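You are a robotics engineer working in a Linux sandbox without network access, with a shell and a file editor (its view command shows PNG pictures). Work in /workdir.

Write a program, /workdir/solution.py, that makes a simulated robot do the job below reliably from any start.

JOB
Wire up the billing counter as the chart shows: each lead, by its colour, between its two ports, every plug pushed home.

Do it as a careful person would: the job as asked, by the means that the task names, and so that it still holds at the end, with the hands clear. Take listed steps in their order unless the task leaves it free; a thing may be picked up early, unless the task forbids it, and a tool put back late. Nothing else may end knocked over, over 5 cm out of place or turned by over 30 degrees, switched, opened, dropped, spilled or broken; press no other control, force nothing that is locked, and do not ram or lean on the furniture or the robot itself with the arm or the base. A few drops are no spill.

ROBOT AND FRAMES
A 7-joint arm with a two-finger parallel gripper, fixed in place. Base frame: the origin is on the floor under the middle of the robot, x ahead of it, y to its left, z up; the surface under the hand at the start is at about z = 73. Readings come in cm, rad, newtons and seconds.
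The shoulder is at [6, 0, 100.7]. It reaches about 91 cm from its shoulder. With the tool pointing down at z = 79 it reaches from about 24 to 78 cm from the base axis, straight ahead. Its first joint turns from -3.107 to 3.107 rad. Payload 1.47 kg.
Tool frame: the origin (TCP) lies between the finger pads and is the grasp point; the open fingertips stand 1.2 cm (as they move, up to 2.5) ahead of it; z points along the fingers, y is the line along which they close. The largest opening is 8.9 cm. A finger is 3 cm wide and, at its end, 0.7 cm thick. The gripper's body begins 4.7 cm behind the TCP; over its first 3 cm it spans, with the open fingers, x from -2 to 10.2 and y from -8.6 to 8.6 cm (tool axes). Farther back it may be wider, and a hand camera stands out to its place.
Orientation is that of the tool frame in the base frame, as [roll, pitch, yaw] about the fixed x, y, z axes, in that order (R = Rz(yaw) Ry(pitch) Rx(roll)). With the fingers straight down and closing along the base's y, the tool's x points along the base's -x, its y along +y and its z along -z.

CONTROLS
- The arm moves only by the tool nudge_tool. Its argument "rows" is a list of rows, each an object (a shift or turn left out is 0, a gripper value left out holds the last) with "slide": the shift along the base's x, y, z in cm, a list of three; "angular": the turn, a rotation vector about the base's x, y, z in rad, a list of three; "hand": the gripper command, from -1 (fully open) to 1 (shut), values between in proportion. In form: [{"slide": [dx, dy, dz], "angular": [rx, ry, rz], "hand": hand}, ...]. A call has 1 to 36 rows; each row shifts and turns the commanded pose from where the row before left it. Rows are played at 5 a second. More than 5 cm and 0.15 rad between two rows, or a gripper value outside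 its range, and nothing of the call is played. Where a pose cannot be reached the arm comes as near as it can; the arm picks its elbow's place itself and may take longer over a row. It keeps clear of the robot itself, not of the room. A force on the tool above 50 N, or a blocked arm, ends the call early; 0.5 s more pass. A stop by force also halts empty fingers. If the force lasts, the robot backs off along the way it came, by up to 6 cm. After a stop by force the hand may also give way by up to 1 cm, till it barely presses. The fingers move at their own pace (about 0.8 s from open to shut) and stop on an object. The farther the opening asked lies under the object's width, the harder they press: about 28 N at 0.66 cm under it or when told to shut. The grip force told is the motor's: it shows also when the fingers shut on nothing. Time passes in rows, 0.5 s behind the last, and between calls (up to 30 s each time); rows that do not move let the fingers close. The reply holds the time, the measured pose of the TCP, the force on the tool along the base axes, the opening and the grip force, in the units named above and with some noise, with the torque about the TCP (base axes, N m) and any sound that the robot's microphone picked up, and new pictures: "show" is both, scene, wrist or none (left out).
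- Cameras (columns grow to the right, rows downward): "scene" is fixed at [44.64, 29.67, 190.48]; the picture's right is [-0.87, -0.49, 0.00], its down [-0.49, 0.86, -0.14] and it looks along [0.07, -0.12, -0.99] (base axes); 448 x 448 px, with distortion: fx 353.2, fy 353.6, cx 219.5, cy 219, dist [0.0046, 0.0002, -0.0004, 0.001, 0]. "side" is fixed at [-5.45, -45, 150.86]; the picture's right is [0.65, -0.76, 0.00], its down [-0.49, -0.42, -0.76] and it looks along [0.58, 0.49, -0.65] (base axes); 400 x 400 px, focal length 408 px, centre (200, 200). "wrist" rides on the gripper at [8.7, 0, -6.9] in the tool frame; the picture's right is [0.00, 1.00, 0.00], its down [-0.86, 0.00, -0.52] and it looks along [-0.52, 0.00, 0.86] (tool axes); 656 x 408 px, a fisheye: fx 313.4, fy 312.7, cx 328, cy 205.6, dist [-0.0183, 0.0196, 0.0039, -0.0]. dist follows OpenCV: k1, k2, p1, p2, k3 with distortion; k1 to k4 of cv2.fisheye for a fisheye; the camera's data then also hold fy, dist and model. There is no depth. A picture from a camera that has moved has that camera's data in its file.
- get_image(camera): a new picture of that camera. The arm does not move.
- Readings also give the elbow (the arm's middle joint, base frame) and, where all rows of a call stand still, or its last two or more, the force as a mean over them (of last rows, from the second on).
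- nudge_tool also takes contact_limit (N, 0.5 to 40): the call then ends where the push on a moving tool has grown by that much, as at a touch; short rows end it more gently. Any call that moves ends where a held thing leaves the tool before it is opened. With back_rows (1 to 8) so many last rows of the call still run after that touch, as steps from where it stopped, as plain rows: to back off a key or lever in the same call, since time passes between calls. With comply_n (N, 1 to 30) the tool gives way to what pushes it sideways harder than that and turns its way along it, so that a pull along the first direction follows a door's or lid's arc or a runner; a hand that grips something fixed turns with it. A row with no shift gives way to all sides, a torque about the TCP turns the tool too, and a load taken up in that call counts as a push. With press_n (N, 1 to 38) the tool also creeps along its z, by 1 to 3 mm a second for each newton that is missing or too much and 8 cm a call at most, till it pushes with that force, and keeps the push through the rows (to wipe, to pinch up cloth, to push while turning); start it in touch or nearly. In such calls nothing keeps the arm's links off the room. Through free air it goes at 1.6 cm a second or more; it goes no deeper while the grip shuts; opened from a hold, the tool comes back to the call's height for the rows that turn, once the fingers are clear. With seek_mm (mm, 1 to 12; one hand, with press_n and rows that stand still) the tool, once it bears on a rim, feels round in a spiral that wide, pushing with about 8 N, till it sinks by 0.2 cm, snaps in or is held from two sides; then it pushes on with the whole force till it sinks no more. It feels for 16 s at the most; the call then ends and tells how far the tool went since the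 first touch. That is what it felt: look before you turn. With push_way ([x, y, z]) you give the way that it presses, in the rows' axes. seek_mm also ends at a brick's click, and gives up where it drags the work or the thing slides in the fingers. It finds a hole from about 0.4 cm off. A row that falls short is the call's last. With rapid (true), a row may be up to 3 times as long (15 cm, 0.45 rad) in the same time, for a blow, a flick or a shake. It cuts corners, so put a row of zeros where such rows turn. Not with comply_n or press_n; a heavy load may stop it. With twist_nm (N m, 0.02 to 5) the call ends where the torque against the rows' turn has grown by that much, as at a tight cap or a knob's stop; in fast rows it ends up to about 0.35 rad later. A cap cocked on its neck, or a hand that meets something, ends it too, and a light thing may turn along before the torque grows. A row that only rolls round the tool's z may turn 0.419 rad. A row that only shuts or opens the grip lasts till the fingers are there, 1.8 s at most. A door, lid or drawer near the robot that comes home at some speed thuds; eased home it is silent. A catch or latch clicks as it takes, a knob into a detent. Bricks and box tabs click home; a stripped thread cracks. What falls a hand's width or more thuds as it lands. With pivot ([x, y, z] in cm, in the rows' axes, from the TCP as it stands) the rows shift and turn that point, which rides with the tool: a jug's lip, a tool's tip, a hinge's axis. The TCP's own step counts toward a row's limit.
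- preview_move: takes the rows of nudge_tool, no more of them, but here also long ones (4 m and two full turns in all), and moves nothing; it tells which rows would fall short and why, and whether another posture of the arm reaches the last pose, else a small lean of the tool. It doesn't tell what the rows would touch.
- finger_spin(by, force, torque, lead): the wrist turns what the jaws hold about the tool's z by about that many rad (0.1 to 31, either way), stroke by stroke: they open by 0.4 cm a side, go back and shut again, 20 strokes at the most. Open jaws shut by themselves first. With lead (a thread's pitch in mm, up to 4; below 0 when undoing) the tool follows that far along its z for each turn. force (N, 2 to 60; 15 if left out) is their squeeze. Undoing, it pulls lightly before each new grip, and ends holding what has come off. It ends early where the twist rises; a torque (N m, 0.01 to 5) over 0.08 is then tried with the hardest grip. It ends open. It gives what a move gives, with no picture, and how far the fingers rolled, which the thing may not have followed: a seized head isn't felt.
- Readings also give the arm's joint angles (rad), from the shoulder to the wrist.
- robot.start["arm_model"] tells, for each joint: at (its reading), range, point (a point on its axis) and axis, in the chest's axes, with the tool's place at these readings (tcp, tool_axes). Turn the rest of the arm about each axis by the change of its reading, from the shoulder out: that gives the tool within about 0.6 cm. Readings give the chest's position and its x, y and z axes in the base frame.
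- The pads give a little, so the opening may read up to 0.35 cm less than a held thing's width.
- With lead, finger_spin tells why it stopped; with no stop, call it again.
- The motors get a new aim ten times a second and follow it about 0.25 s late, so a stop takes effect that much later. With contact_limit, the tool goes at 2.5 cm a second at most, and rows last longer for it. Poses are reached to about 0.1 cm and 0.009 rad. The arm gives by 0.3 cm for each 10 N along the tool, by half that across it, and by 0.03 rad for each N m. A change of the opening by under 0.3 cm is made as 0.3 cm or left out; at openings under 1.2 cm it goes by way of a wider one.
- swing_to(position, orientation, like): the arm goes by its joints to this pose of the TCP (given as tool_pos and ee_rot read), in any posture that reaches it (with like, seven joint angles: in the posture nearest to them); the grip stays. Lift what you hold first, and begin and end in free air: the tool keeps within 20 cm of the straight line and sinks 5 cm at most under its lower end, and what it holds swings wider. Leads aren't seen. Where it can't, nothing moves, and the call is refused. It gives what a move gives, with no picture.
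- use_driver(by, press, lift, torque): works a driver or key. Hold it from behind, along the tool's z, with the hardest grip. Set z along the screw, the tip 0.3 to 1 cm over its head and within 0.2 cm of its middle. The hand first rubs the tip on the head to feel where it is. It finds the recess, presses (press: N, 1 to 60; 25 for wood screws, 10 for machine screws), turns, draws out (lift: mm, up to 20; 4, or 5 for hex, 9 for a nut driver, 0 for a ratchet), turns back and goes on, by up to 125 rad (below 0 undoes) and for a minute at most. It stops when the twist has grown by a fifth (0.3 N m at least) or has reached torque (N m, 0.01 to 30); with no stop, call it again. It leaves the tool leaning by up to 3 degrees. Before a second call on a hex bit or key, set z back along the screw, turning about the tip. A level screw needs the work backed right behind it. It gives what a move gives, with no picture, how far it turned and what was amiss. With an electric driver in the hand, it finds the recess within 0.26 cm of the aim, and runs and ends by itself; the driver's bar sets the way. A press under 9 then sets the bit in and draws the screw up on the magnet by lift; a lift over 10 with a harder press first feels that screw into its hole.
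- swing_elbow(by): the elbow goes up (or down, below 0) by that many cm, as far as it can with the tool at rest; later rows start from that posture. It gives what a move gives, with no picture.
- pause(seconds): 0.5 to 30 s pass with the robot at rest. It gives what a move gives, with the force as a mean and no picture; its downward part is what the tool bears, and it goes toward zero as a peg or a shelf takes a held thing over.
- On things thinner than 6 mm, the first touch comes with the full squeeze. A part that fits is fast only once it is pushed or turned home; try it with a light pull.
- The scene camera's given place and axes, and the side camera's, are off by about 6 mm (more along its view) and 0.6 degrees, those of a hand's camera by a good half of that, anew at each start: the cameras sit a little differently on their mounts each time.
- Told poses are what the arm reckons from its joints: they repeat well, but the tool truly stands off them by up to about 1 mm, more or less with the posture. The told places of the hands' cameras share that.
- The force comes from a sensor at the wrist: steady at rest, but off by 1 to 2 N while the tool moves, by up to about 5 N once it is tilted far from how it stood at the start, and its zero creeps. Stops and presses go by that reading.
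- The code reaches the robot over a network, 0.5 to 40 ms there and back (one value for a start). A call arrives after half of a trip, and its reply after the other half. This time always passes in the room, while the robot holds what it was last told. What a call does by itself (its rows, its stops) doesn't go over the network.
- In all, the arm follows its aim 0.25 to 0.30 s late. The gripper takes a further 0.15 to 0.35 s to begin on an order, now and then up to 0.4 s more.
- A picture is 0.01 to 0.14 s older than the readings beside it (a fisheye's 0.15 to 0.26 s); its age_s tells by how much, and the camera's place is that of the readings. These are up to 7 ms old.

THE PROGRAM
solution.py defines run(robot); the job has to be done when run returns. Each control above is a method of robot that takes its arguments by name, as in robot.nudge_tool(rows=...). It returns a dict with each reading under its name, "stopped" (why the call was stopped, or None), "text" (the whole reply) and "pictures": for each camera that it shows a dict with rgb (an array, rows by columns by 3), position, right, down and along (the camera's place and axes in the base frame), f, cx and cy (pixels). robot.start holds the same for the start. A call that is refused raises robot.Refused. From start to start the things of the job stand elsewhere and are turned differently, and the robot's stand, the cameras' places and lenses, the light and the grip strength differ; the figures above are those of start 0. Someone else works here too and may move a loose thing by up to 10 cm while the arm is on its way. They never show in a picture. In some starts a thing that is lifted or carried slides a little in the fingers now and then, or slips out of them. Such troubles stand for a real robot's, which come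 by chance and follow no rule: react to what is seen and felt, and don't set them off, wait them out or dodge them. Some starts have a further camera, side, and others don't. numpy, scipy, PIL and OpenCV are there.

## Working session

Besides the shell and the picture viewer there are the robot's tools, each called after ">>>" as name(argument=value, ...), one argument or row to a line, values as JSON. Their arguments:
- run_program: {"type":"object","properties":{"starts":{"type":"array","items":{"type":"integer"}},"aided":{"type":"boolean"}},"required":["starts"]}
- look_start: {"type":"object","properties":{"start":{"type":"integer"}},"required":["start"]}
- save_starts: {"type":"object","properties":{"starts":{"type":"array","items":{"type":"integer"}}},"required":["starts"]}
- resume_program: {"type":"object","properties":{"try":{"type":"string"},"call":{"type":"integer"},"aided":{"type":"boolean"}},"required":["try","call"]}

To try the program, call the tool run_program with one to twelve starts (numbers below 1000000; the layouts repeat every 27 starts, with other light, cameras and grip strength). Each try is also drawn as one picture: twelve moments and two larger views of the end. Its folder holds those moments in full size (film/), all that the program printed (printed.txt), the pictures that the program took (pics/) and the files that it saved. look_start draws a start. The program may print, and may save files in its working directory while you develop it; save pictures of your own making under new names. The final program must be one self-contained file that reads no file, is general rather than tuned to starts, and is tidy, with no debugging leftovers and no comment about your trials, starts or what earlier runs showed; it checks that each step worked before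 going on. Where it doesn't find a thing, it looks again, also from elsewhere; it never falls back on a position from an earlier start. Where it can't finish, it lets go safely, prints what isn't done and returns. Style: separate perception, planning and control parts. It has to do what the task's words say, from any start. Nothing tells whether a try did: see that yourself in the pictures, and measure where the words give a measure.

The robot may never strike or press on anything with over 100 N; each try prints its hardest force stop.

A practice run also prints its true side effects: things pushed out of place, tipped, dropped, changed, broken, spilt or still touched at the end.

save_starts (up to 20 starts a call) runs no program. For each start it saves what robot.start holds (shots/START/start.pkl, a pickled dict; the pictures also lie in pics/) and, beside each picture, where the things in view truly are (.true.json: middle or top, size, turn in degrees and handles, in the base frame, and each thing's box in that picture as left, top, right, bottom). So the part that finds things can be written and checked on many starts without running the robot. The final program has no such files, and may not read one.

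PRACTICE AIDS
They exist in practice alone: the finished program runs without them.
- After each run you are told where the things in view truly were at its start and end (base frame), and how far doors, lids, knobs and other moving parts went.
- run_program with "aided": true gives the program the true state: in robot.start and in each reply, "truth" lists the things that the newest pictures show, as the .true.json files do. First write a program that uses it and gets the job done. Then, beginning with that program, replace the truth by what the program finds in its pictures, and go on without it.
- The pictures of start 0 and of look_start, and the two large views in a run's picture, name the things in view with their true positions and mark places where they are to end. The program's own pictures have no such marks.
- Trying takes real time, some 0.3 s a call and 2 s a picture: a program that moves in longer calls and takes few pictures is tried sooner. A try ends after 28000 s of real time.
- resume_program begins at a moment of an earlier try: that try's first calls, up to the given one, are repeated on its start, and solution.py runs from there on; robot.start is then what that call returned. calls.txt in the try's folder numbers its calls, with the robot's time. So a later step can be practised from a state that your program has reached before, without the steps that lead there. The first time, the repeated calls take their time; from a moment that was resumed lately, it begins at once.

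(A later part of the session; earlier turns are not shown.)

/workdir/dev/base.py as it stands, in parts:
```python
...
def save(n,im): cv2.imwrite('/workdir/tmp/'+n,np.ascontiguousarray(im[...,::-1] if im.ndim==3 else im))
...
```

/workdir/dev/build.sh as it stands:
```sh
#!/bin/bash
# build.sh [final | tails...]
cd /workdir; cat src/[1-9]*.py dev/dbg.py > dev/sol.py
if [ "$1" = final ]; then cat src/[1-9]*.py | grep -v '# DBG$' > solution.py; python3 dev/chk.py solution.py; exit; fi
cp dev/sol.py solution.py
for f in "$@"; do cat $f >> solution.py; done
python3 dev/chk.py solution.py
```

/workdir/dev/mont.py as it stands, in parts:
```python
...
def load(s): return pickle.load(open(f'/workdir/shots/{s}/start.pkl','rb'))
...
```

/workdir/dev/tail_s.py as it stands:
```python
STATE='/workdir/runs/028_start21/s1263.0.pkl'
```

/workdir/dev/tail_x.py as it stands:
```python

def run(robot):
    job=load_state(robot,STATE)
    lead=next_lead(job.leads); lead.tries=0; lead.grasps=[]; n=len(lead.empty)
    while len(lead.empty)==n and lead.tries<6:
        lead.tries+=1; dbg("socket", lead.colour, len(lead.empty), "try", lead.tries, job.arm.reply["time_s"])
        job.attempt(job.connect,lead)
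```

>>> run_program(
  starts=[63,64,65,66,67,68,69,70,71,72,73,74],
)

```text
start 63: the program ran to its end; ended at 1347 s after 477 calls; force stops 0; side effects: none; picture: runs/037_start63/film.png
truly, at the start (base frame, cm): yellow lead middle [40.7, 47.0, 73.3]; yellow plug middle [54.9, 46.7, 73.7], turned -106.0 degrees; yellow plug middle [53.0, 39.8, 73.7], turned -106.0 degrees; blue lead middle [32.5, 27.4, 73.4]; blue plug middle [46.7, 27.6, 73.6], turned -104.0 degrees; blue plug middle [44.9, 20.7, 73.6], turned -104.0 degrees; purple lead middle [39.5, 17.5, 73.3]; purple plug middle [52.5, 13.3, 73.6], turned -126.0 degrees; purple plug middle [49.2, 6.8, 73.6], turned -123.0 degrees; green lead middle [34.1, -2.1, 73.3]; green plug middle [48.2, 0.4, 73.7], turned -94.0 degrees; green plug middle [47.6, -6.7, 73.7], turned -95.0 degrees; red lead middle [46.3, -13.6, 73.3]; red plug middle [59.4, -18.6, 73.7], turned -126.0 degrees; red plug middle [55.3, -24.4, 73.7], turned -126.0 degrees; orange lead middle [34.7, -25.3, 73.3]
truly, at the end (base frame, cm): yellow lead middle [48.4, 22.4, 76.5]; yellow plug middle [60.1, 34.5, 77.0], turned -91.0 degrees; yellow plug middle [60.1, 10.2, 83.4], turned -90.0 degrees; blue lead middle [49.8, 28.0, 76.6]; blue plug middle [59.9, 44.5, 77.0], turned -89.0 degrees; blue plug middle [59.9, 14.4, 83.4], turned -90.0 degrees; purple lead middle [47.6, 14.5, 76.6]; purple plug middle [59.9, 24.5, 76.9], turned -89.0 degrees; purple plug middle [59.9, 6.0, 83.3], turned -91.0 degrees; green lead middle [46.6, -11.9, 74.7]; green plug middle [60.1, -8.2, 77.0], turned -90.0 degrees; green plug middle [60.1, -16.5, 77.0], turned -91.0 degrees; red lead middle [50.0, -17.9, 76.5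]; red plug middle [59.9, -2.4, 83.3], turned -89.0 degrees; red plug middle [59.9, -34.5, 76.9], turned -90.0 degrees; orange lead middle [48.3, -9.9, 76.7]
Setback: a pose was out of the arm's reach.
All plugs are home.

start 64: the program ran to its end; ended at 1301 s after 476 calls; force stops 0; side effects: none; picture: runs/037_start64/film.png
truly, at the start (base frame, cm): yellow lead middle [41.8, 60.7, 73.3]; yellow plug middle [56.1, 61.1, 73.7], turned -103.0 degrees; yellow plug middle [54.4, 54.0, 73.7], turned -103.0 degrees; blue lead middle [40.8, 40.0, 73.3]; blue plug middle [54.5, 43.5, 73.6], turned -90.0 degrees; blue plug middle [54.4, 36.3, 73.6], turned -90.0 degrees; purple lead middle [42.1, 28.8, 73.3]; purple plug middle [56.1, 27.4, 73.6], turned -110.0 degrees; purple plug middle [53.6, 20.6, 73.6], turned -110.0 degrees; green lead middle [38.4, 13.5, 73.3]; green plug middle [52.5, 11.3, 73.7], turned -114.0 degrees; green plug middle [49.6, 4.7, 73.7], turned -114.0 degrees; red lead middle [35.4, 0.1, 73.3]; red plug middle [48.8, -4.0, 73.7], turned -121.0 degrees; red plug middle [45.3, -10.0, 73.7], turned -126.0 degrees; orange lead middle [42.6, -14.1, 73.3]
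truly, at the end (base frame, cm): yellow lead middle [48.3, 31.7, 76.8]; yellow plug middle [60.1, 44.5, 77.0], turned -89.0 degrees; yellow plug middle [60.1, 20.2, 83.4], turned -90.0 degrees; blue lead middle [49.4, 38.8, 76.7]; blue plug middle [59.9, 54.5, 77.0], turned -88.0 degrees; blue plug middle [59.9, 24.4, 83.4], turned -90.0 degrees; purple lead middle [47.6, 24.4, 76.7]; purple plug middle [59.9, 34.5, 76.9], turned -89.0 degrees; purple plug middle [59.9, 16.0, 83.4], turned -90.0 degrees; green lead middle [46.6, -2.0, 74.7]; green plug middle [60.1, 1.8, 77.0], turned -91.0 degrees; green plug middle [60.1, -6.4, 77.0], turned -90.0 degrees; red lead middle [50.1, -7.8, 76.7]; red plug middle [60.0, 7.6, 83.4], turned -90.0 degrees; red plug middle [60.0, -24.4, 77.0], turned -91.0 degrees; orange lead middle [48.2, 0.1, 76.9]
All plugs are home.

start 65: the program ran to its end; ended at 1295 s after 515 calls; force stops 0; side effects: none; picture: runs/037_start65/film.png
truly, at the start (base frame, cm): yellow lead middle [29.8, 49.8, 73.3]; yellow plug middle [43.0, 44.3, 73.7], turned -127.0 degrees; yellow plug middle [38.6, 38.6, 73.7], turned -127.0 degrees; blue lead middle [25.8, 25.2, 73.4]; blue plug middle [39.8, 27.4, 73.7], turned -96.0 degrees; blue plug middle [39.0, 20.2, 73.6], turned -96.0 degrees; purple lead middle [37.4, 28.7, 73.3]; purple plug middle [51.0, 24.8, 73.6], turned -121.0 degrees; purple plug middle [47.3, 18.6, 73.6], turned -121.0 degrees; green lead middle [36.9, -7.2, 73.4]; green plug middle [48.6, 0.7, 73.7], turned -69.0 degrees; green plug middle [51.2, -6.0, 73.7], turned -74.0 degrees; red lead middle [37.7, -14.5, 73.4]; red plug middle [51.6, -18.9, 73.7], turned -112.0 degrees; red plug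 middle [47.1, -24.1, 73.7], turned -123.0 degrees; orange lead middle [22.7, -23.2, 73.1]
truly, at the end (base frame, cm): yellow lead middle [43.2, 21.7, 76.7]; yellow plug middle [55.1, 34.5, 76.9], turned -90.0 degrees; yellow plug middle [55.1, 10.2, 83.4], turned -91.0 degrees; blue lead middle [44.5, 28.8, 76.7]; blue plug middle [54.9, 44.5, 77.0], turned -89.0 degrees; blue plug middle [54.9, 14.4, 83.4], turned -90.0 degrees; purple lead middle [42.6, 14.3, 76.7]; purple plug middle [54.9, 24.5, 76.9], turned -89.0 degrees; purple plug middle [54.9, 6.0, 83.4], turned -90.0 degrees; green lead middle [41.8, -13.3, 74.7]; green plug middle [55.1, -8.2, 77.0], turned -89.0 degrees; green plug middle [55.1, -16.5, 77.0], turned -88.0 degrees; red lead middle [45.1, -17.8, 76.7]; red plug middle [54.9, -2.4, 83.5], turned -90.0 degrees; red plug middle [54.9, -34.5, 76.9], turned -91.0 degrees; orange lead middle [43.2, -9.7, 77.0]
All plugs are home.

start 66: the program ran to its end; ended at 1160 s after 415 calls; force stops 0; side effects: none; picture: runs/037_start66/film.png
truly, at the start (base frame, cm): yellow lead middle [1.4, 67.0, 73.3]; yellow plug middle [10.5, 78.1, 73.7], turned -54.0 degrees; yellow plug middle [14.7, 72.3, 73.7], turned -54.0 degrees; blue lead middle [13.5, 55.3, 73.3]; blue plug middle [22.1, 66.5, 73.6], turned -53.0 degrees; blue plug middle [26.5, 60.7, 73.6], turned -53.0 degrees; purple lead middle [21.2, 47.5, 73.3]; purple plug middle [30.7, 57.9, 73.6], turned -57.0 degrees; purple plug middle [34.6, 51.9, 73.6], turned -57.0 degrees; green lead middle [33.4, 33.3, 73.3]; green plug middle [39.8, 46.1, 73.7], turned -41.0 degrees; green plug middle [45.2, 41.4, 73.7], turned -41.0 degrees; red lead middle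 [39.6, 25.5, 73.3]; red plug middle [47.0, 37.5, 73.7], turned -46.0 degrees; red plug middle [52.0, 32.3, 73.7], turned -46.0 degrees; orange lead middle [42.3, 3.9, 73.2]
truly, at the end (base frame, cm): yellow lead middle [22.4, 52.9, 76.8]; yellow plug middle [21.7, 70.4, 77.0], turned -43.0 degrees; yellow plug middle [38.8, 53.3, 83.4], turned -45.0 degrees; blue lead middle [18.1, 58.8, 76.7]; blue plug middle [14.5, 77.3, 76.9], turned -43.0 degrees; blue plug middle [35.7, 56.1, 83.4], turned -45.0 degrees; purple lead middle [27.1, 47.3, 76.7]; purple plug middle [28.6, 63.2, 76.9], turned -44.0 degrees; purple plug middle [41.7, 50.2, 83.4], turned -45.0 degrees; green lead middle [48.2, 28.6, 78.4]; green plug middle [51.8, 40.3, 77.0], turned -46.0 degrees; green plug middle [57.7, 34.4, 77.0], turned -45.0 degrees; red lead middle [51.7, 26.8, 79.8]; red plug middle [47.6, 44.2, 83.3], turned -44.0 degrees; red plug middle [70.3, 21.6, 77.0], turned -47.0 degrees; orange lead middle [45.8, 29.8, 77.0]
All plugs are home.

start 67: the program ran to its end; ended at 1502 s after 546 calls; force stops 0; side effects: none; picture: runs/037_start67/film.png
truly, at the start (base frame, cm): yellow lead middle [32.5, 43.1, 73.3]; yellow plug middle [46.6, 40.7, 73.7], turned -114.0 degrees; yellow plug middle [43.6, 34.2, 73.7], turned -114.0 degrees; blue lead middle [36.1, 23.2, 73.3]; blue plug middle [49.5, 27.7, 73.6], turned -86.0 degrees; blue plug middle [50.0, 20.5, 73.6], turned -86.0 degrees; purple lead middle [34.7, -0.4, 73.3]; purple plug middle [45.5, 8.7, 73.6], turned -65.0 degrees; purple plug middle [48.6, 2.2, 73.6], turned -65.0 degrees; green lead middle [35.7, -11.9, 73.3]; green plug middle [47.9, -4.5, 73.7], turned -73.0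 degrees; green plug middle [50.0, -11.3, 73.7], turned -73.0 degrees; red lead middle [39.3, -34.0, 73.5]; red plug middle [48.3, -23.4, 73.7], turned -55.0 degrees; red plug middle [52.4, -29.3, 73.7], turned -55.0 degrees; orange lead middle [22.2, -30.2, 73.1]
truly, at the end (base frame, cm): yellow lead middle [43.6, 16.8, 76.3]; yellow plug middle [55.1, 29.5, 77.0], turned -88.0 degrees; yellow plug middle [55.0, 5.3, 83.4], turned -92.0 degrees; blue lead middle [45.1, 23.8, 76.0]; blue plug middle [54.9, 39.5, 76.9], turned -88.0 degrees; blue plug middle [54.9, 9.4, 83.3], turned -90.0 degrees; purple lead middle [45.7, 4.4, 77.0]; purple plug middle [54.9, 19.5, 76.9], turned -89.0 degrees; purple plug middle [54.8, 0.9, 83.3], turned -86.0 degrees; green lead middle [43.7, -11.7, 74.9]; green plug middle [55.1, -13.1, 77.0], turned -91.0 degrees; green plug middle [55.1, -21.5, 77.0], turned -91.0 degrees; red lead middle [44.9, -22.9, 76.6]; red plug middle [54.9, -7.4, 83.3], turned -89.0 degrees; red plug middle [54.9, -39.4, 76.9], turned -91.0 degrees; orange lead middle [43.2, -14.6, 76.7]
All plugs are home.

start 68: the program ran to its end; ended at 1415 s after 494 calls; force stops 0; side effects: none; picture: runs/037_start68/film.png
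truly, at the start (base frame, cm): yellow lead middle [6.7, 53.5, 73.3]; yellow plug middle [6.9, 67.7, 73.7], turned -15.0 degrees; yellow plug middle [13.9, 65.8, 73.7], turned -15.0 degrees; blue lead middle [13.3, 37.4, 73.3]; blue plug middle [20.3, 49.5, 73.6], turned -47.0 degrees; blue plug middle [25.4, 44.8, 73.6], turned -45.0 degrees; purple lead middle [19.0, 40.3, 73.4]; purple plug middle [29.9, 49.8, 73.6], turned -64.0 degrees; purple plug middle [32.5, 42.7, 73.6], turned -58.0 degrees; green lead middle [33.5, 30.6, 73.3]; green plug middle [42.7, 41.5, 73.7], turned -55.0 degrees; green plug middle [46.8, 35.6, 73.7], turned -55.0 degrees; red lead middle [36.3, 15.8, 73.4]; red plug middle [45.8, 26.6, 73.7], turned -58.0 degrees; red plug middle [49.8, 19.4, 73.7], turned -55.0 degrees; orange lead middle [50.0, 17.7, 73.3]
truly, at the end (base frame, cm): yellow lead middle [21.3, 54.7, 76.7]; yellow plug middle [21.6, 70.5, 77.0], turned -46.0 degrees; yellow plug middle [38.8, 53.3, 83.4], turned -46.0 degrees; blue lead middle [19.1, 58.4, 76.6]; blue plug middle [14.5, 77.4, 77.0], turned -44.0 degrees; blue plug middle [35.7, 56.1, 83.4], turned -45.0 degrees; purple lead middle [26.9, 47.4, 76.9]; purple plug middle [28.6, 63.2, 77.0], turned -43.0 degrees; purple plug middle [41.6, 50.2, 83.3], turned -46.0 degrees; green lead middle [45.2, 27.8, 74.7]; green plug middle [51.8, 40.3, 77.0], turned -46.0 degrees; green plug middle [57.7, 34.4, 77.0], turned -46.0 degrees; red lead middle [52.3, 25.8, 76.6]; red plug middle [47.7, 44.1, 83.3], turned -43.0 degrees; red plug middle [70.3, 21.6, 77.0], turned -46.0 degrees; orange lead middle [44.5, 30.6, 76.9]
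Setback: the lead caught on something.
All plugs are home.

start 69: the program ran to its end; ended at 1293 s after 467 calls; force stops 0; side effects: none; picture: runs/037_start69/film.png
truly, at the start (base frame, cm): yellow lead middle [13.3, 53.9, 73.4]; yellow plug middle [15.4, 67.9, 73.7], turned -26.0 degrees; yellow plug middle [22.2, 65.3, 73.7], turned -23.0 degrees; blue lead middle [15.2, 49.9, 73.4]; blue plug middle [24.5, 60.5, 73.7], turned -51.0 degrees; blue plug middle [28.4, 54.6, 73.6], turned -56.0 degrees; purple lead middle [32.2, 31.6, 73.3]; purple plug middle [33.6, 45.6, 73.6], turned -20.0 degrees; purple plug middle [40.4, 43.1, 73.6], turned -20.0 degrees; green lead middle [41.7, 19.1, 73.3]; green plug middle [41.2, 33.2, 73.7], turned -18.0 degrees; green plug middle [48.3, 31.8, 73.7], turned -13.0 degrees; red lead middle [41.9, 12.1, 73.4]; red plug middle [49.0, 24.2, 73.7], turned -37.0 degrees; red plug middle [53.9, 19.4, 73.7], turned -47.0 degrees; orange lead middle [54.3, -5.0, 73.3]
truly, at the end (base frame, cm): yellow lead middle [26.1, 55.9, 79.7]; yellow plug middle [25.2, 66.9, 77.0], turned -45.0 degrees; yellow plug middle [42.3, 49.7, 83.4], turned -46.0 degrees; blue lead middle [23.7, 59.4, 79.6]; blue plug middle [18.0, 73.7, 77.0], turned -42.0 degrees; blue plug middle [39.2, 52.6, 83.4], turned -47.0 degrees; purple lead middle [28.5, 52.9, 80.6]; purple plug middle [32.1, 59.7, 77.0], turned -46.0 degrees; purple plug middle [45.2, 46.7, 83.4], turned -46.0 degrees; green lead middle [48.5, 24.7, 74.5]; green plug middle [55.4, 36.7, 77.0], turned -45.0 degrees; green plug middle [61.3, 30.9, 77.0], turned -46.0 degrees; red lead middle [55.1, 22.7, 76.8]; red plug middle [51.2, 40.7, 83.3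], turned -44.0 degrees; red plug middle [73.8, 18.0, 77.0], turned -46.0 degrees; orange lead middle [48.2, 27.4, 76.4]
Setback: the fingers could not slide to the plug.
All plugs are home.

start 70: the program ran to its end; ended at 1100 s after 437 calls; force stops 0; side effects: none; picture: runs/037_start70/film.png
truly, at the start (base frame, cm): yellow lead middle [36.9, 39.9, 73.3]; yellow plug middle [48.9, 47.6, 73.7], turned -72.0 degrees; yellow plug middle [51.2, 40.8, 73.7], turned -72.0 degrees; blue lead middle [31.4, 28.3, 73.3]; blue plug middle [45.4, 27.7, 73.6], turned -107.0 degrees; blue plug middle [43.3, 20.8, 73.6], turned -107.0 degrees; purple lead middle [32.5, 13.4, 73.3]; purple plug middle [46.5, 15.3, 73.6], turned -97.0 degrees; purple plug middle [45.6, 8.2, 73.6], turned -97.0 degrees; green lead middle [32.9, -2.4, 73.3]; green plug middle [46.9, 0.0, 73.7], turned -95.0 degrees; green plug middle [46.3, -7.1, 73.7], turned -95.0 degrees; red lead middle [35.0, -16.8, 73.3]; red plug middle [49.1, -16.0, 73.7], turned -102.0 degrees; red plug middle [47.6, -23.1, 73.7], turned -102.0 degrees; orange lead middle [22.5, -29.3, 73.1]
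truly, at the end (base frame, cm): yellow lead middle [43.3, 23.0, 76.6]; yellow plug middle [55.1, 34.6, 77.0], turned -91.0 degrees; yellow plug middle [55.1, 10.3, 83.4], turned -92.0 degrees; blue lead middle [44.7, 28.0, 76.5]; blue plug middle [54.9, 44.5, 76.9], turned -89.0 degrees; blue plug middle [54.9, 14.4, 83.4], turned -90.0 degrees; purple lead middle [42.6, 14.4, 76.9]; purple plug middle [54.9, 24.5, 77.0], turned -88.0 degrees; purple plug middle [54.9, 6.0, 83.4], turned -90.0 degrees; green lead middle [41.6, -12.5, 74.7]; green plug middle [55.1, -8.2, 77.0], turned -90.0 degrees; green plug middle [55.1, -16.5, 77.0], turned -90.0 degrees; red lead middle [45.1, -17.8, 76.6]; red plug middle [54.9, -2.4, 83.4], turned -90.0 degrees; red plug middle [55.0, -34.4, 77.0], turned -91.0 degrees; orange lead middle [43.2, -9.7, 76.9]
All plugs are home.

start 71: the program ran to its end; ended at 1448 s after 506 calls; force stops 0; side effects: none; picture: runs/037_start71/film.png
truly, at the start (base frame, cm): yellow lead middle [39.2, 45.7, 73.3]; yellow plug middle [51.6, 52.8, 73.7], turned -75.0 degrees; yellow plug middle [53.5, 45.9, 73.7], turned -75.0 degrees; blue lead middle [37.9, 32.6, 73.3]; blue plug middle [51.8, 34.6, 73.6], turned -97.0 degrees; blue plug middle [51.0, 27.4, 73.6], turned -97.0 degrees; purple lead middle [35.8, 13.7, 73.3]; purple plug middle [48.7, 19.4, 73.6], turned -81.0 degrees; purple plug middle [49.9, 12.3, 73.6], turned -81.0 degrees; green lead middle [37.7, -1.5, 73.3]; green plug middle [51.7, 1.2, 73.7], turned -94.0 degrees; green plug middle [51.2, -6.0, 73.7], turned -94.0 degrees; red lead middle [38.5, -17.0, 73.3]; red plug middle [51.4, -11.5, 73.7], turned -82.0 degrees; red plug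 middle [52.5, -18.7, 73.7], turned -82.0 degrees; orange lead middle [30.0, -29.9, 73.3]
truly, at the end (base frame, cm): yellow lead middle [49.9, 30.1, 77.1]; yellow plug middle [60.1, 39.5, 77.0], turned 91.0 degrees; yellow plug middle [60.1, 15.3, 83.4], turned -91.0 degrees; blue lead middle [50.1, 32.2, 76.7]; blue plug middle [59.9, 49.5, 77.0], turned -88.0 degrees; blue plug middle [59.9, 19.4, 83.3], turned -90.0 degrees; purple lead middle [47.7, 18.7, 76.8]; purple plug middle [59.9, 29.5, 77.0], turned -88.0 degrees; purple plug middle [59.9, 11.0, 83.3], turned -90.0 degrees; green lead middle [46.7, -7.7, 74.6]; green plug middle [60.1, -3.2, 77.0], turned -90.0 degrees; green plug middle [60.1, -11.5, 77.0], turned -90.0 degrees; red lead middle [49.9, -12.9, 76.9]; red plug middle [60.0, 2.6, 83.4], turned -90.0 degrees; red plug middle [60.0, -29.4, 76.9], turned -91.0 degrees; orange lead middle [48.2, -4.8, 77.0]
Setback: the fingers closed on more than the plug.
All plugs are home.

start 72: the program ran to its end; ended at 2511 s after 862 calls; force stops 0; side effects: none; picture: runs/037_start72/film.png
truly, at the start (base frame, cm): yellow lead middle [-6.7, 60.8, 73.3]; yellow plug middle [5.3, 68.5, 73.7], turned -72.0 degrees; yellow plug middle [7.5, 61.6, 73.7], turned -72.0 degrees; blue lead middle [9.2, 55.5, 73.3]; blue plug middle [19.8, 64.7, 73.6], turned -64.0 degrees; blue plug middle [23.0, 58.3, 73.6], turned -64.0 degrees; purple lead middle [19.7, 42.2, 73.3]; purple plug middle [25.9, 54.8, 73.6], turned -41.0 degrees; purple plug middle [31.4, 50.1, 73.6], turned -41.0 degrees; green lead middle [31.2, 26.1, 73.3]; green plug middle [39.4, 37.8, 73.7], turned -50.0 degrees; green plug middle [44.1, 32.3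, 73.7], turned -50.0 degrees; red lead middle [49.7, 15.0, 73.4]; red plug middle [49.9, 29.5, 73.7], turned -13.0 degrees; red plug middle [56.4, 26.7, 73.7], turned -16.0 degrees; orange lead middle [55.3, 7.9, 73.4]
truly, at the end (base frame, cm): yellow lead middle [22.3, 53.1, 76.8]; yellow plug middle [21.7, 70.5, 77.0], turned -45.0 degrees; yellow plug middle [38.8, 53.3, 83.4], turned -46.0 degrees; blue lead middle [18.1, 58.9, 76.7]; blue plug middle [14.5, 77.4, 77.0], turned -44.0 degrees; blue plug middle [35.7, 56.1, 83.4], turned -45.0 degrees; purple lead middle [26.6, 47.8, 76.9]; purple plug middle [28.6, 63.2, 77.0], turned -43.0 degrees; purple plug middle [41.6, 50.2, 83.4], turned -47.0 degrees; green lead middle [43.1, 31.0, 74.9]; green plug middle [51.8, 40.3, 77.0], turned -46.0 degrees; green plug middle [57.7, 34.4, 77.0], turned -47.0 degrees; red lead middle [37.8, 33.0, 76.4]; red plug middle [47.6, 44.2, 83.3], turned -45.0 degrees; red plug middle [38.2, 41.6, 73.7], turned 121.0 degrees; orange lead middle [45.4, 29.9, 76.9]
Setback: the fingers could not slide to the plug.
Setback: the red cord was not where it had been seen.
Setback: the red cord was not where it had been seen.
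Setback: the fingers came down on something.
Plugs that were not seen to be home: right red

start 73: the program ran to its end; ended at 2202 s after 771 calls; force stops 0; side effects: none; picture: runs/037_start73/film.png
truly, at the start (base frame, cm): yellow lead middle [28.3, 38.6, 73.3]; yellow plug middle [40.1, 46.6, 73.7], turned -70.0 degrees; yellow plug middle [42.6, 39.9, 73.7], turned -70.0 degrees; blue lead middle [24.5, 24.6, 73.3]; blue plug middle [38.6, 24.9, 73.6], turned -104.0 degrees; blue plug middle [36.9, 17.9, 73.6], turned -104.0 degrees; purple lead middle [36.5, 7.8, 73.4]; purple plug middle [49.3, 13.3, 73.6], turned -79.0 degrees; purple plug middle [50.6, 6.4, 73.6], turned -88.0 degrees; green lead middle [31.6, 0.8, 73.4]; green plug middle [44.9, -0.5, 73.7], turned -113.0 degrees; green plug middle [44.3, -7.2, 73.7], turned -112.0 degrees; red lead middle [31.1, -21.7, 73.4]; red plug middle [44.2, -17.0, 73.7], turned -85.0 degrees; red plug middle [45.2, -24.2, 73.7], turned -86.0 degrees; orange lead middle [40.8, -21.5, 73.3]
truly, at the end (base frame, cm): yellow lead middle [44.2, 22.4, 77.1]; yellow plug middle [55.1, 34.5, 77.0], turned -88.0 degrees; yellow plug middle [55.1, 10.2, 83.4], turned -89.0 degrees; blue lead middle [45.7, 26.4, 76.1]; blue plug middle [54.9, 44.4, 77.0], turned -87.0 degrees; blue plug middle [54.9, 14.3, 83.4], turned -88.0 degrees; purple lead middle [43.4, 20.6, 75.0]; purple plug middle [54.9, 24.6, 77.0], turned -93.0 degrees; purple plug middle [50.0, 18.6, 74.7], turned -30.0 degrees; green lead middle [41.7, -12.5, 75.0]; green plug middle [55.1, -8.2, 76.9], turned -90.0 degrees; green plug middle [55.1, -16.5, 77.0], turned -90.0 degrees; red lead middle [47.8, -17.3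, 76.2]; red plug middle [54.9, -2.4, 83.5], turned -90.0 degrees; red plug middle [54.9, -34.4, 77.0], turned -92.0 degrees; orange lead middle [43.6, -10.6, 76.9]
Setback: the fingers could not slide to the plug.
Setback: the fingers could not slide to the plug.
Setback: no plug of the lead can be reached.
Setback: the purple cord was not where it had been seen.
Setback: no plug of the lead can be reached.
Setback: the purple plug can't be reached.
Setback: the purple cord was not where it had been seen.
Setback: the purple cord was not where it had been seen.
Setback: the purple plug can't be reached.
Setback: the purple plug can't be reached.
Setback: the purple plug can't be reached.
Setback: the purple plug can't be reached.
Setback: the purple plug can't be reached.
Setback: the purple plug can't be reached.
Setback: the purple plug can't be reached.
Setback: the purple plug can't be reached.
Setback: the purple plug can't be reached.
Plugs that were not seen to be home: right purple

start 74: the program ran to its end; ended at 1160 s after 424 calls; force stops 0; side effects: none; picture: runs/037_start74/film.png
truly, at the start (base frame, cm): yellow lead middle [-6.2, 57.9, 73.3]; yellow plug middle [3.9, 68.0, 73.7], turned -60.0 degrees; yellow plug middle [7.6, 61.8, 73.7], turned -59.0 degrees; blue lead middle [8.4, 46.1, 73.3]; blue plug middle [17.5, 56.9, 73.6], turned -55.0 degrees; blue plug middle [21.6, 51.1, 73.6], turned -55.0 degrees; purple lead middle [25.4, 34.9, 73.3]; purple plug middle [28.4, 48.7, 73.6], turned -27.0 degrees; purple plug middle [34.8, 45.4, 73.6], turned -27.0 degrees; green lead middle [33.7, 26.9, 73.3]; green plug middle [41.3, 39.0, 73.7], turned -47.0 degrees; green plug middle [46.2, 33.7, 73.7], turned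 -47.0 degrees; red lead middle [42.0, 11.9, 73.3]; red plug middle [46.7, 25.1, 73.7], turned -34.0 degrees; red plug middle [52.7, 21.1, 73.7], turned -34.0 degrees; orange lead middle [56.4, 13.7, 73.3]
truly, at the end (base frame, cm): yellow lead middle [22.3, 52.9, 76.9]; yellow plug middle [21.7, 70.4, 77.0], turned -44.0 degrees; yellow plug middle [38.8, 53.3, 83.4], turned -45.0 degrees; blue lead middle [18.4, 58.8, 76.5]; blue plug middle [14.5, 77.4, 77.0], turned -45.0 degrees; blue plug middle [35.7, 56.1, 83.3], turned -45.0 degrees; purple lead middle [26.5, 47.8, 76.9]; purple plug middle [28.6, 63.2, 77.0], turned -45.0 degrees; purple plug middle [41.7, 50.2, 83.3], turned -45.0 degrees; green lead middle [45.2, 27.9, 74.6]; green plug middle [51.9, 40.3, 77.0], turned -45.0 degrees; green plug middle [57.7, 34.4, 77.0], turned -45.0 degrees; red lead middle [51.6, 26.1, 77.0]; red plug middle [47.6, 44.2, 83.4], turned -45.0 degrees; red plug middle [70.3, 21.6, 77.0], turned -46.0 degrees; orange lead middle [44.5, 30.8, 76.8]
All plugs are home.
```

```bash
cd /workdir; cat > dev/seq.py <<'E'
"""seq.py RUN_start cols scale first last step : wrist pictures (upright) by index in the folder"""
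import sys, glob, numpy as np, cv2
from PIL import Image
d,cols,scale=sys.argv[1],int(sys.argv[2]),float(sys.argv[3])
fs=sorted(glob.glob(f'/workdir/runs/{d}/pics/*_wrist.png'),key=lambda f:int(f.split('/')[-1].split('_')[0]))
num=lambda f:int(f.split('/')[-1].split('_')[0])
if len(sys.argv)==4: print([num(f) for f in fs]); sys.exit()
want=[int(x) for x in sys.argv[4].split(',')]
ts=[]
for f in fs:
    if num(f) in want:
        im=np.array(Image.open(f).convert('RGB'))[::-1,::-1]
        im=cv2.resize(np.clip(im*1.25,0,255).astype(np.uint8),None,fx=scale,fy=scale,interpolation=cv2.INTER_AREA); cv2.putText(im,str(num(f)),(3,14),0,0.5,(255,255,255),1); ts.append(im)
while len(ts)%cols: ts.append(np.zeros_like(ts[0]))
Image.fromarray(np.vstack([np.hstack(ts[i:i+cols]) for i in range(0,len(ts),cols)])).save('/workdir/tmp/s.png')
E
python3 - <<'E'
import glob,json,numpy as np
for s,h,D in ((72,np.pi/4,None),(73,0,None)):
    fs=sorted(glob.glob(f'/workdir/runs/037_start{s}/pics/*_wrist.json'),key=lambda f:int(f.split('/')[-1].split('_')[0]))
    out=[]
    for f in fs:
        m=json.load(open(f)); p=np.array(m['position']); k=int(f.split('/')[-1].split('_')[0])
        if p[2]>101 and k>60: out.append(f"{k}:{(-np.sin(h)*p[0]+np.cos(h)*p[1]):.0f}")
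    print(s,' '.join(out))
E
```

```text
72 74:25 76:17 106:13 135:30 160:32 186:41 211:41 234:41 260:-15 280:-15 282:-6 309:-1 336:-21 357:-21 359:-33 382:-37 408:-19 420:-12 440:-19 465:-18 489:-15 506:-19 530:-19 570:-22 599:-31 629:-28 659:-25 680:-29 702:-28 729:-9 771:-15 791:2 811:5 831:-1 849:-0 869:3 888:-0
73 70:18 73:10 98:13 128:6 151:9 172:5 192:21 219:25 248:43 276:11 299:12 301:45 323:45 356:-17 376:-17 378:3 410:4 433:14 448:15 462:-29 489:-32 515:-18 545:-13 573:18 594:21 612:11 631:17 633:5 653:4 655:21 662:15 664:18 671:21 680:15 689:4 721:18 742:21 750:15 758:18 767:21 775:15 782:19 791:21 805:15
```

```bash
cd /workdir; python3 dev/seq.py 037_start72 3 0.66 280,309,336,357,382,408,420,440,465,489,530,599,702,729,888
```

```text
(no output)
```

View /workdir/tmp/s.png

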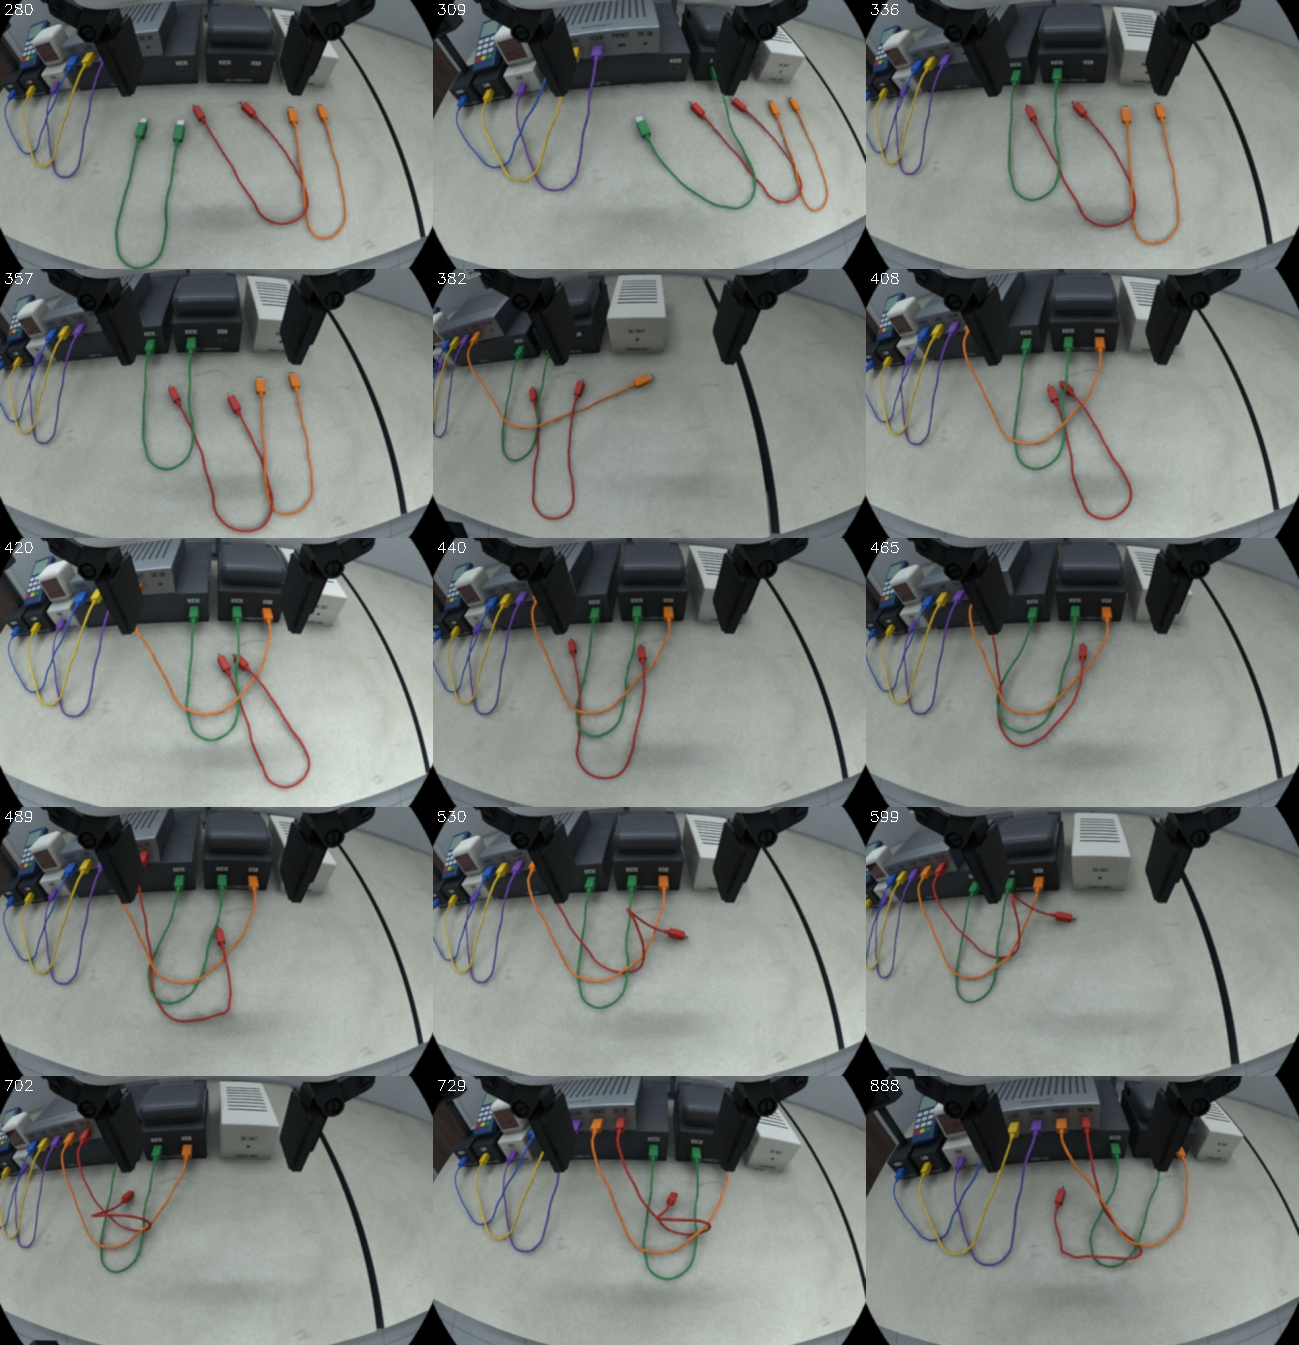

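```bash
cd /workdir; python3 dev/seq.py 037_start73 3 0.62 73,98,128,151,172,192,219,248,276,378,410,433,573,612,805; python3 - <<'E'
import pickle,glob
s=pickle.load(open(sorted(glob.glob('shots/*/start.pkl'))[0],'rb'))
m=s['arm_model']
for k in ('at','range','point','axis'): print(k,m[k])
print(m['tcp'])
E
```

```text
at [0.78575, -0.16563, 0.00611, 1.84953, 0.00209, 1.4563, -2.35166]
range [[-3.05433, 3.05433], [-2.02458, 2.05949], [-3.05433, 3.05433], [-0.05236, 3.15905], [-3.05433, 3.05433], [-1.65806, 3.10669], [-3.05433, 3.05433]]
point [[6.0, 0.0, 0.0], [6.0, 0.0, 0.0], [2.59, -3.42, 28.9], [6.22, 0.27, 29.76], [30.74, 25.11, 33.6], [30.74, 25.11, 33.6], [36.09, 30.54, 23.91]]
axis [[0.0, 0.0, 1.0], [-0.7074, 0.7069, 0.0], [-0.1165, -0.1166, 0.9863], [-0.7116, 0.7025, -0.001], [0.6981, 0.707, -0.1129], [-0.7115, 0.7027, 0.001], [0.0002, 0.0017, -1.0]]
[36.09, 30.56, 8.93]
```

View /workdir/tmp/s.png

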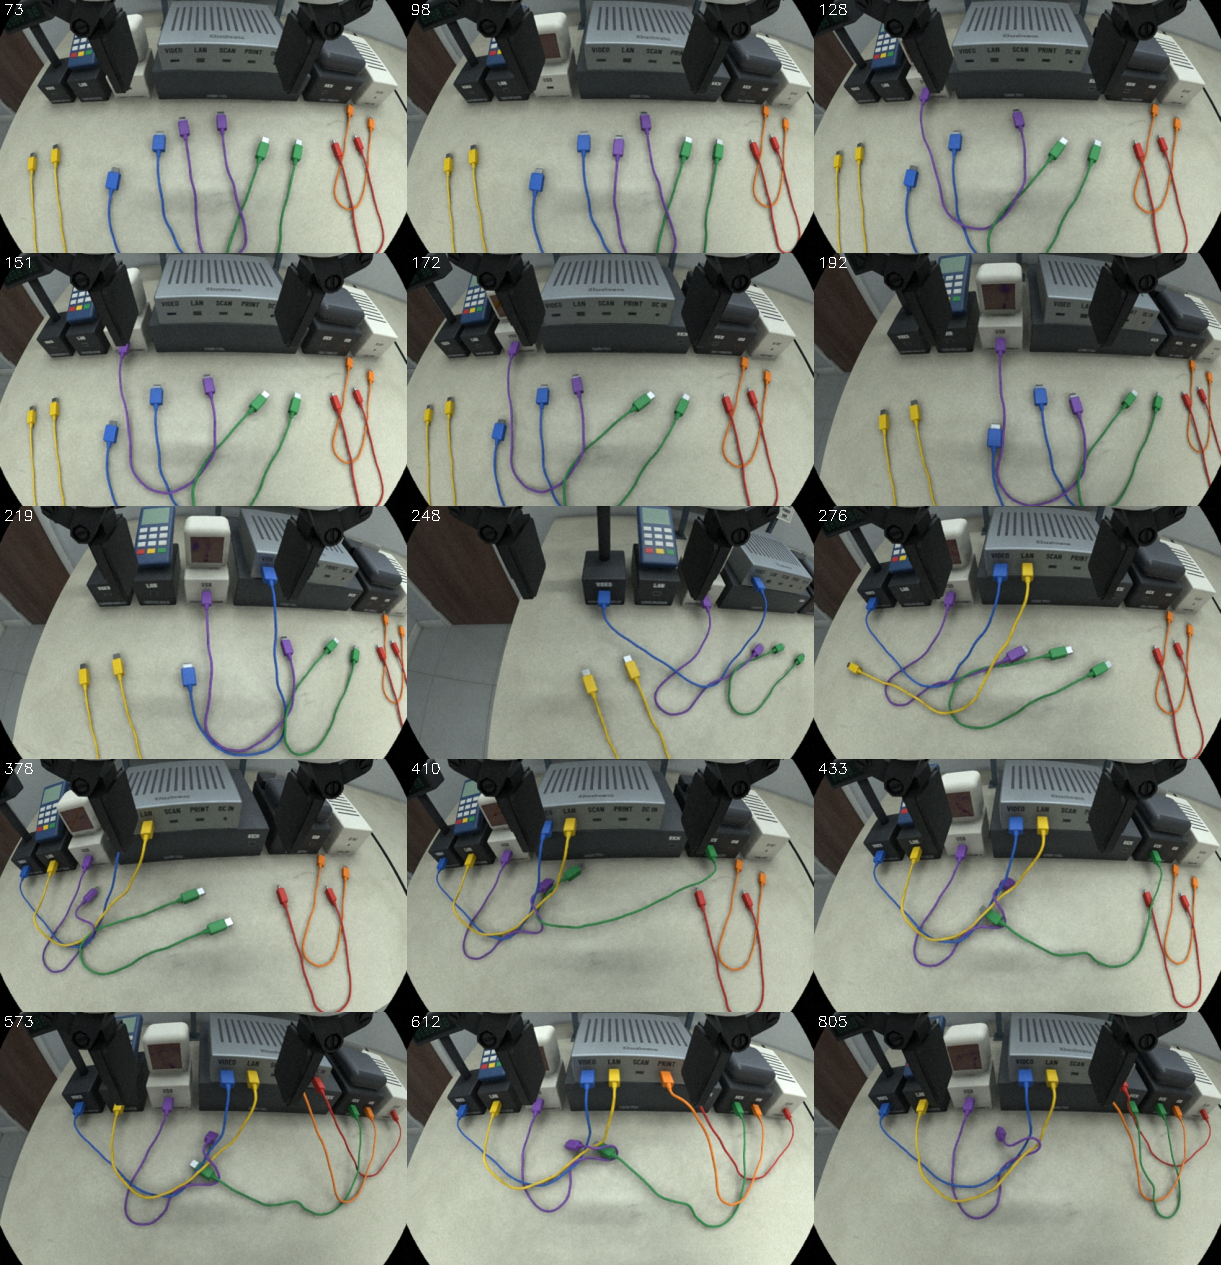

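```bash
cd /workdir; bash dev/build.sh; cat dev/rs.sh; cat dev/dbg.py; ls dev/*.py | tr '\n' ' '
```

```text
unused ['load_state']
#!/bin/bash
# rs.sh RUN_start time [tail]: build with the tail and the state at that time; prints the call number
cd /workdir; echo "STATE='/workdir/runs/$1/s$2.pkl'" > dev/tail_s.py; bash dev/build.sh dev/tail_s.py ${3:-dev/tail_x.py}; grep " $2 s" runs/$1/calls.txt


np.set_printoptions(precision=2,suppress=True,linewidth=250)
def dbg(*a):
    with open('log.txt','a') as f: print(*a,file=f)
import pickle
_kept=[0]
def _flat(o):
    if isinstance(o,(list,tuple)): return [_flat(x) for x in o]
    if hasattr(o,'__dataclass_fields__'): return {'_c':type(o).__name__,**{k:_flat(v) for k,v in vars(o).items() if k!='partner'}}
    return o
def _unflat(o):
    if isinstance(o,list): return [_unflat(x) for x in o]
    if isinstance(o,dict) and '_c' in o: return globals()[o['_c']](**{k:_unflat(v) for k,v in o.items() if k!='_c'})
    return o
def keep(name,*o):
    _kept[0]+=1; f=f'k{_kept[0]:03d}_{name}.pkl'; pickle.dump(_flat(o),open(f,'wb')); return _kept[0]
def kept(f): return _unflat(pickle.load(open(f,'rb')))
def keep_state(job):
    pickle.dump((_flat(job.row),_flat(job.leads),job.arm.mount,job.arm.idle_force,{k:job.robot.start[k] for k in ('arm_model','chest position','chest axes')}),open(f"s{job.arm.reply['time_s']}.pkl",'wb'))
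def load_state(robot,f):
    row,leads,mount,idle,start=pickle.load(open(f,'rb'))
    robot.start={**robot.start,**start}
    job=Job(robot); job.row,job.leads=_unflat(row),_unflat(leads); job.arm.mount,job.arm.idle_force=mount,idle
    job.planner=Planner(job.arm.model,job.row,job.leads); return job
dev/ba0.py dev/back.py dev/base.py dev/chk.py dev/col.py dev/dbg.py dev/drag.py dev/ed.py dev/final_036.py dev/final_037.py dev/fing.py dev/front.py dev/kc.py dev/kv.py dev/mont.py dev/orange.py dev/plugview.py dev/seq.py dev/sheet.py dev/sm.py dev/sol.py dev/st.py dev/surv.py dev/t1.py dev/t2.py dev/t3.py dev/t4.py dev/t5.py dev/t_chart.py dev/t_flip.py dev/t_gr.py dev/t_held.py dev/t_held2.py dev/t_kind.py dev/t_lab.py dev/t_ord.py dev/t_plug.py dev/t_reach.py dev/t_row.py dev/t_surv0.py dev/t_sw.py dev/tail_r.py dev/tail_s.py dev/tail_survey.py dev/tail_x.py dev/top.py dev/truth.py dev/vw.py 
```

>>> run_program(
  starts=[72,73],
)

```text
start 72: the program ran to its end; ended at 1502 s after 543 calls; force stops 0; side effects: none; picture: runs/038_start72/film.png
truly, at the start (base frame, cm): yellow lead middle [-6.7, 60.8, 73.3]; yellow plug middle [5.3, 68.5, 73.7], turned -72.0 degrees; yellow plug middle [7.5, 61.6, 73.7], turned -72.0 degrees; blue lead middle [9.2, 55.5, 73.3]; blue plug middle [19.8, 64.7, 73.6], turned -64.0 degrees; blue plug middle [23.0, 58.3, 73.6], turned -64.0 degrees; purple lead middle [19.7, 42.2, 73.3]; purple plug middle [25.9, 54.8, 73.6], turned -41.0 degrees; purple plug middle [31.4, 50.1, 73.6], turned -41.0 degrees; green lead middle [31.2, 26.1, 73.3]; green plug middle [39.4, 37.8, 73.7], turned -50.0 degrees; green plug middle [44.1, 32.3, 73.7], turned -50.0 degrees; red lead middle [49.7, 15.0, 73.4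]; red plug middle [49.9, 29.5, 73.7], turned -13.0 degrees; red plug middle [56.4, 26.7, 73.7], turned -16.0 degrees; orange lead middle [55.3, 7.9, 73.4]
truly, at the end (base frame, cm): yellow lead middle [22.3, 53.0, 76.8]; yellow plug middle [21.7, 70.4, 77.0], turned -44.0 degrees; yellow plug middle [38.8, 53.3, 83.4], turned -45.0 degrees; blue lead middle [18.2, 58.8, 76.7]; blue plug middle [14.5, 77.3, 77.0], turned -44.0 degrees; blue plug middle [35.7, 56.1, 83.4], turned -45.0 degrees; purple lead middle [26.9, 47.4, 76.7]; purple plug middle [28.6, 63.2, 76.9], turned -44.0 degrees; purple plug middle [41.7, 50.2, 83.3], turned -45.0 degrees; green lead middle [44.3, 28.9, 74.7]; green plug middle [51.8, 40.3, 77.0], turned -46.0 degrees; green plug middle [57.7, 34.4, 77.0], turned -47.0 degrees; red lead middle [52.3, 26.1, 76.5]; red plug middle [47.6, 44.2, 83.4], turned -45.0 degrees; red plug middle [70.3, 21.6, 77.0], turned -46.0 degrees; orange lead middle [44.5, 30.8, 76.9]
Setback: the lead caught on something.
All plugs are home.

start 73: the program ran to its end; ended at 2464 s after 887 calls; force stops 2, the hardest at 50 N; side effects: none; picture: runs/038_start73/film.png
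truly, at the start (base frame, cm): yellow lead middle [28.3, 38.6, 73.3]; yellow plug middle [40.1, 46.6, 73.7], turned -70.0 degrees; yellow plug middle [42.6, 39.9, 73.7], turned -70.0 degrees; blue lead middle [24.5, 24.6, 73.3]; blue plug middle [38.6, 24.9, 73.6], turned -104.0 degrees; blue plug middle [36.9, 17.9, 73.6], turned -104.0 degrees; purple lead middle [36.5, 7.8, 73.4]; purple plug middle [49.3, 13.3, 73.6], turned -79.0 degrees; purple plug middle [50.6, 6.4, 73.6], turned -88.0 degrees; green lead middle [31.6, 0.8, 73.4]; green plug middle [44.9, -0.5, 73.7], turned -113.0 degrees; green plug middle [44.3, -7.2, 73.7], turned -112.0 degrees; red lead middle [31.1, -21.7, 73.4]; red plug middle [44.2, -17.0, 73.7], turned -85.0 degrees; red plug middle [45.2, -24.2, 73.7], turned -86.0 degrees; orange lead middle [40.8, -21.5, 73.3]
truly, at the end (base frame, cm): yellow lead middle [46.1, 21.3, 78.4]; yellow plug middle [55.1, 34.5, 77.0], turned -88.0 degrees; yellow plug middle [55.1, 10.3, 83.4], turned -91.0 degrees; blue lead middle [45.6, 25.8, 76.5]; blue plug middle [54.8, 44.4, 77.0], turned -86.0 degrees; blue plug middle [54.9, 14.4, 83.3], turned -90.0 degrees; purple lead middle [45.9, 15.8, 77.6]; purple plug middle [54.9, 24.6, 77.0], turned -93.0 degrees; purple plug middle [54.9, 6.1, 83.4], turned 89.0 degrees; green lead middle [42.5, -9.7, 75.2]; green plug middle [55.1, -8.2, 77.0], turned -90.0 degrees; green plug middle [55.1, -16.4, 77.0], turned -92.0 degrees; red lead middle [45.9, -17.4, 76.0]; red plug middle [54.9, -2.3, 83.4], turned -94.0 degrees; red plug middle [55.0, -34.4, 77.0], turned -91.0 degrees; orange lead middle [43.3, -9.6, 76.7]
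Setback: the hand met something on its way to a viewpoint.
Setback: the green cord was not where it had been seen.
Setback: the green cord was not where it had been seen.
Setback: the lead caught on something.
Setback: the lead caught on something.
Setback: the purple plug can't be reached.
Setback: the fingers could not slide to the plug.
Setback: the fingers could not slide to the plug.
Setback: the fingers could not slide to the plug.
Setback: the lead caught on something.
Setback: the plug slipped out of the fingers.
Setback: the fingers came down on something.
Setback: the lead caught on something.
All plugs are home.
```

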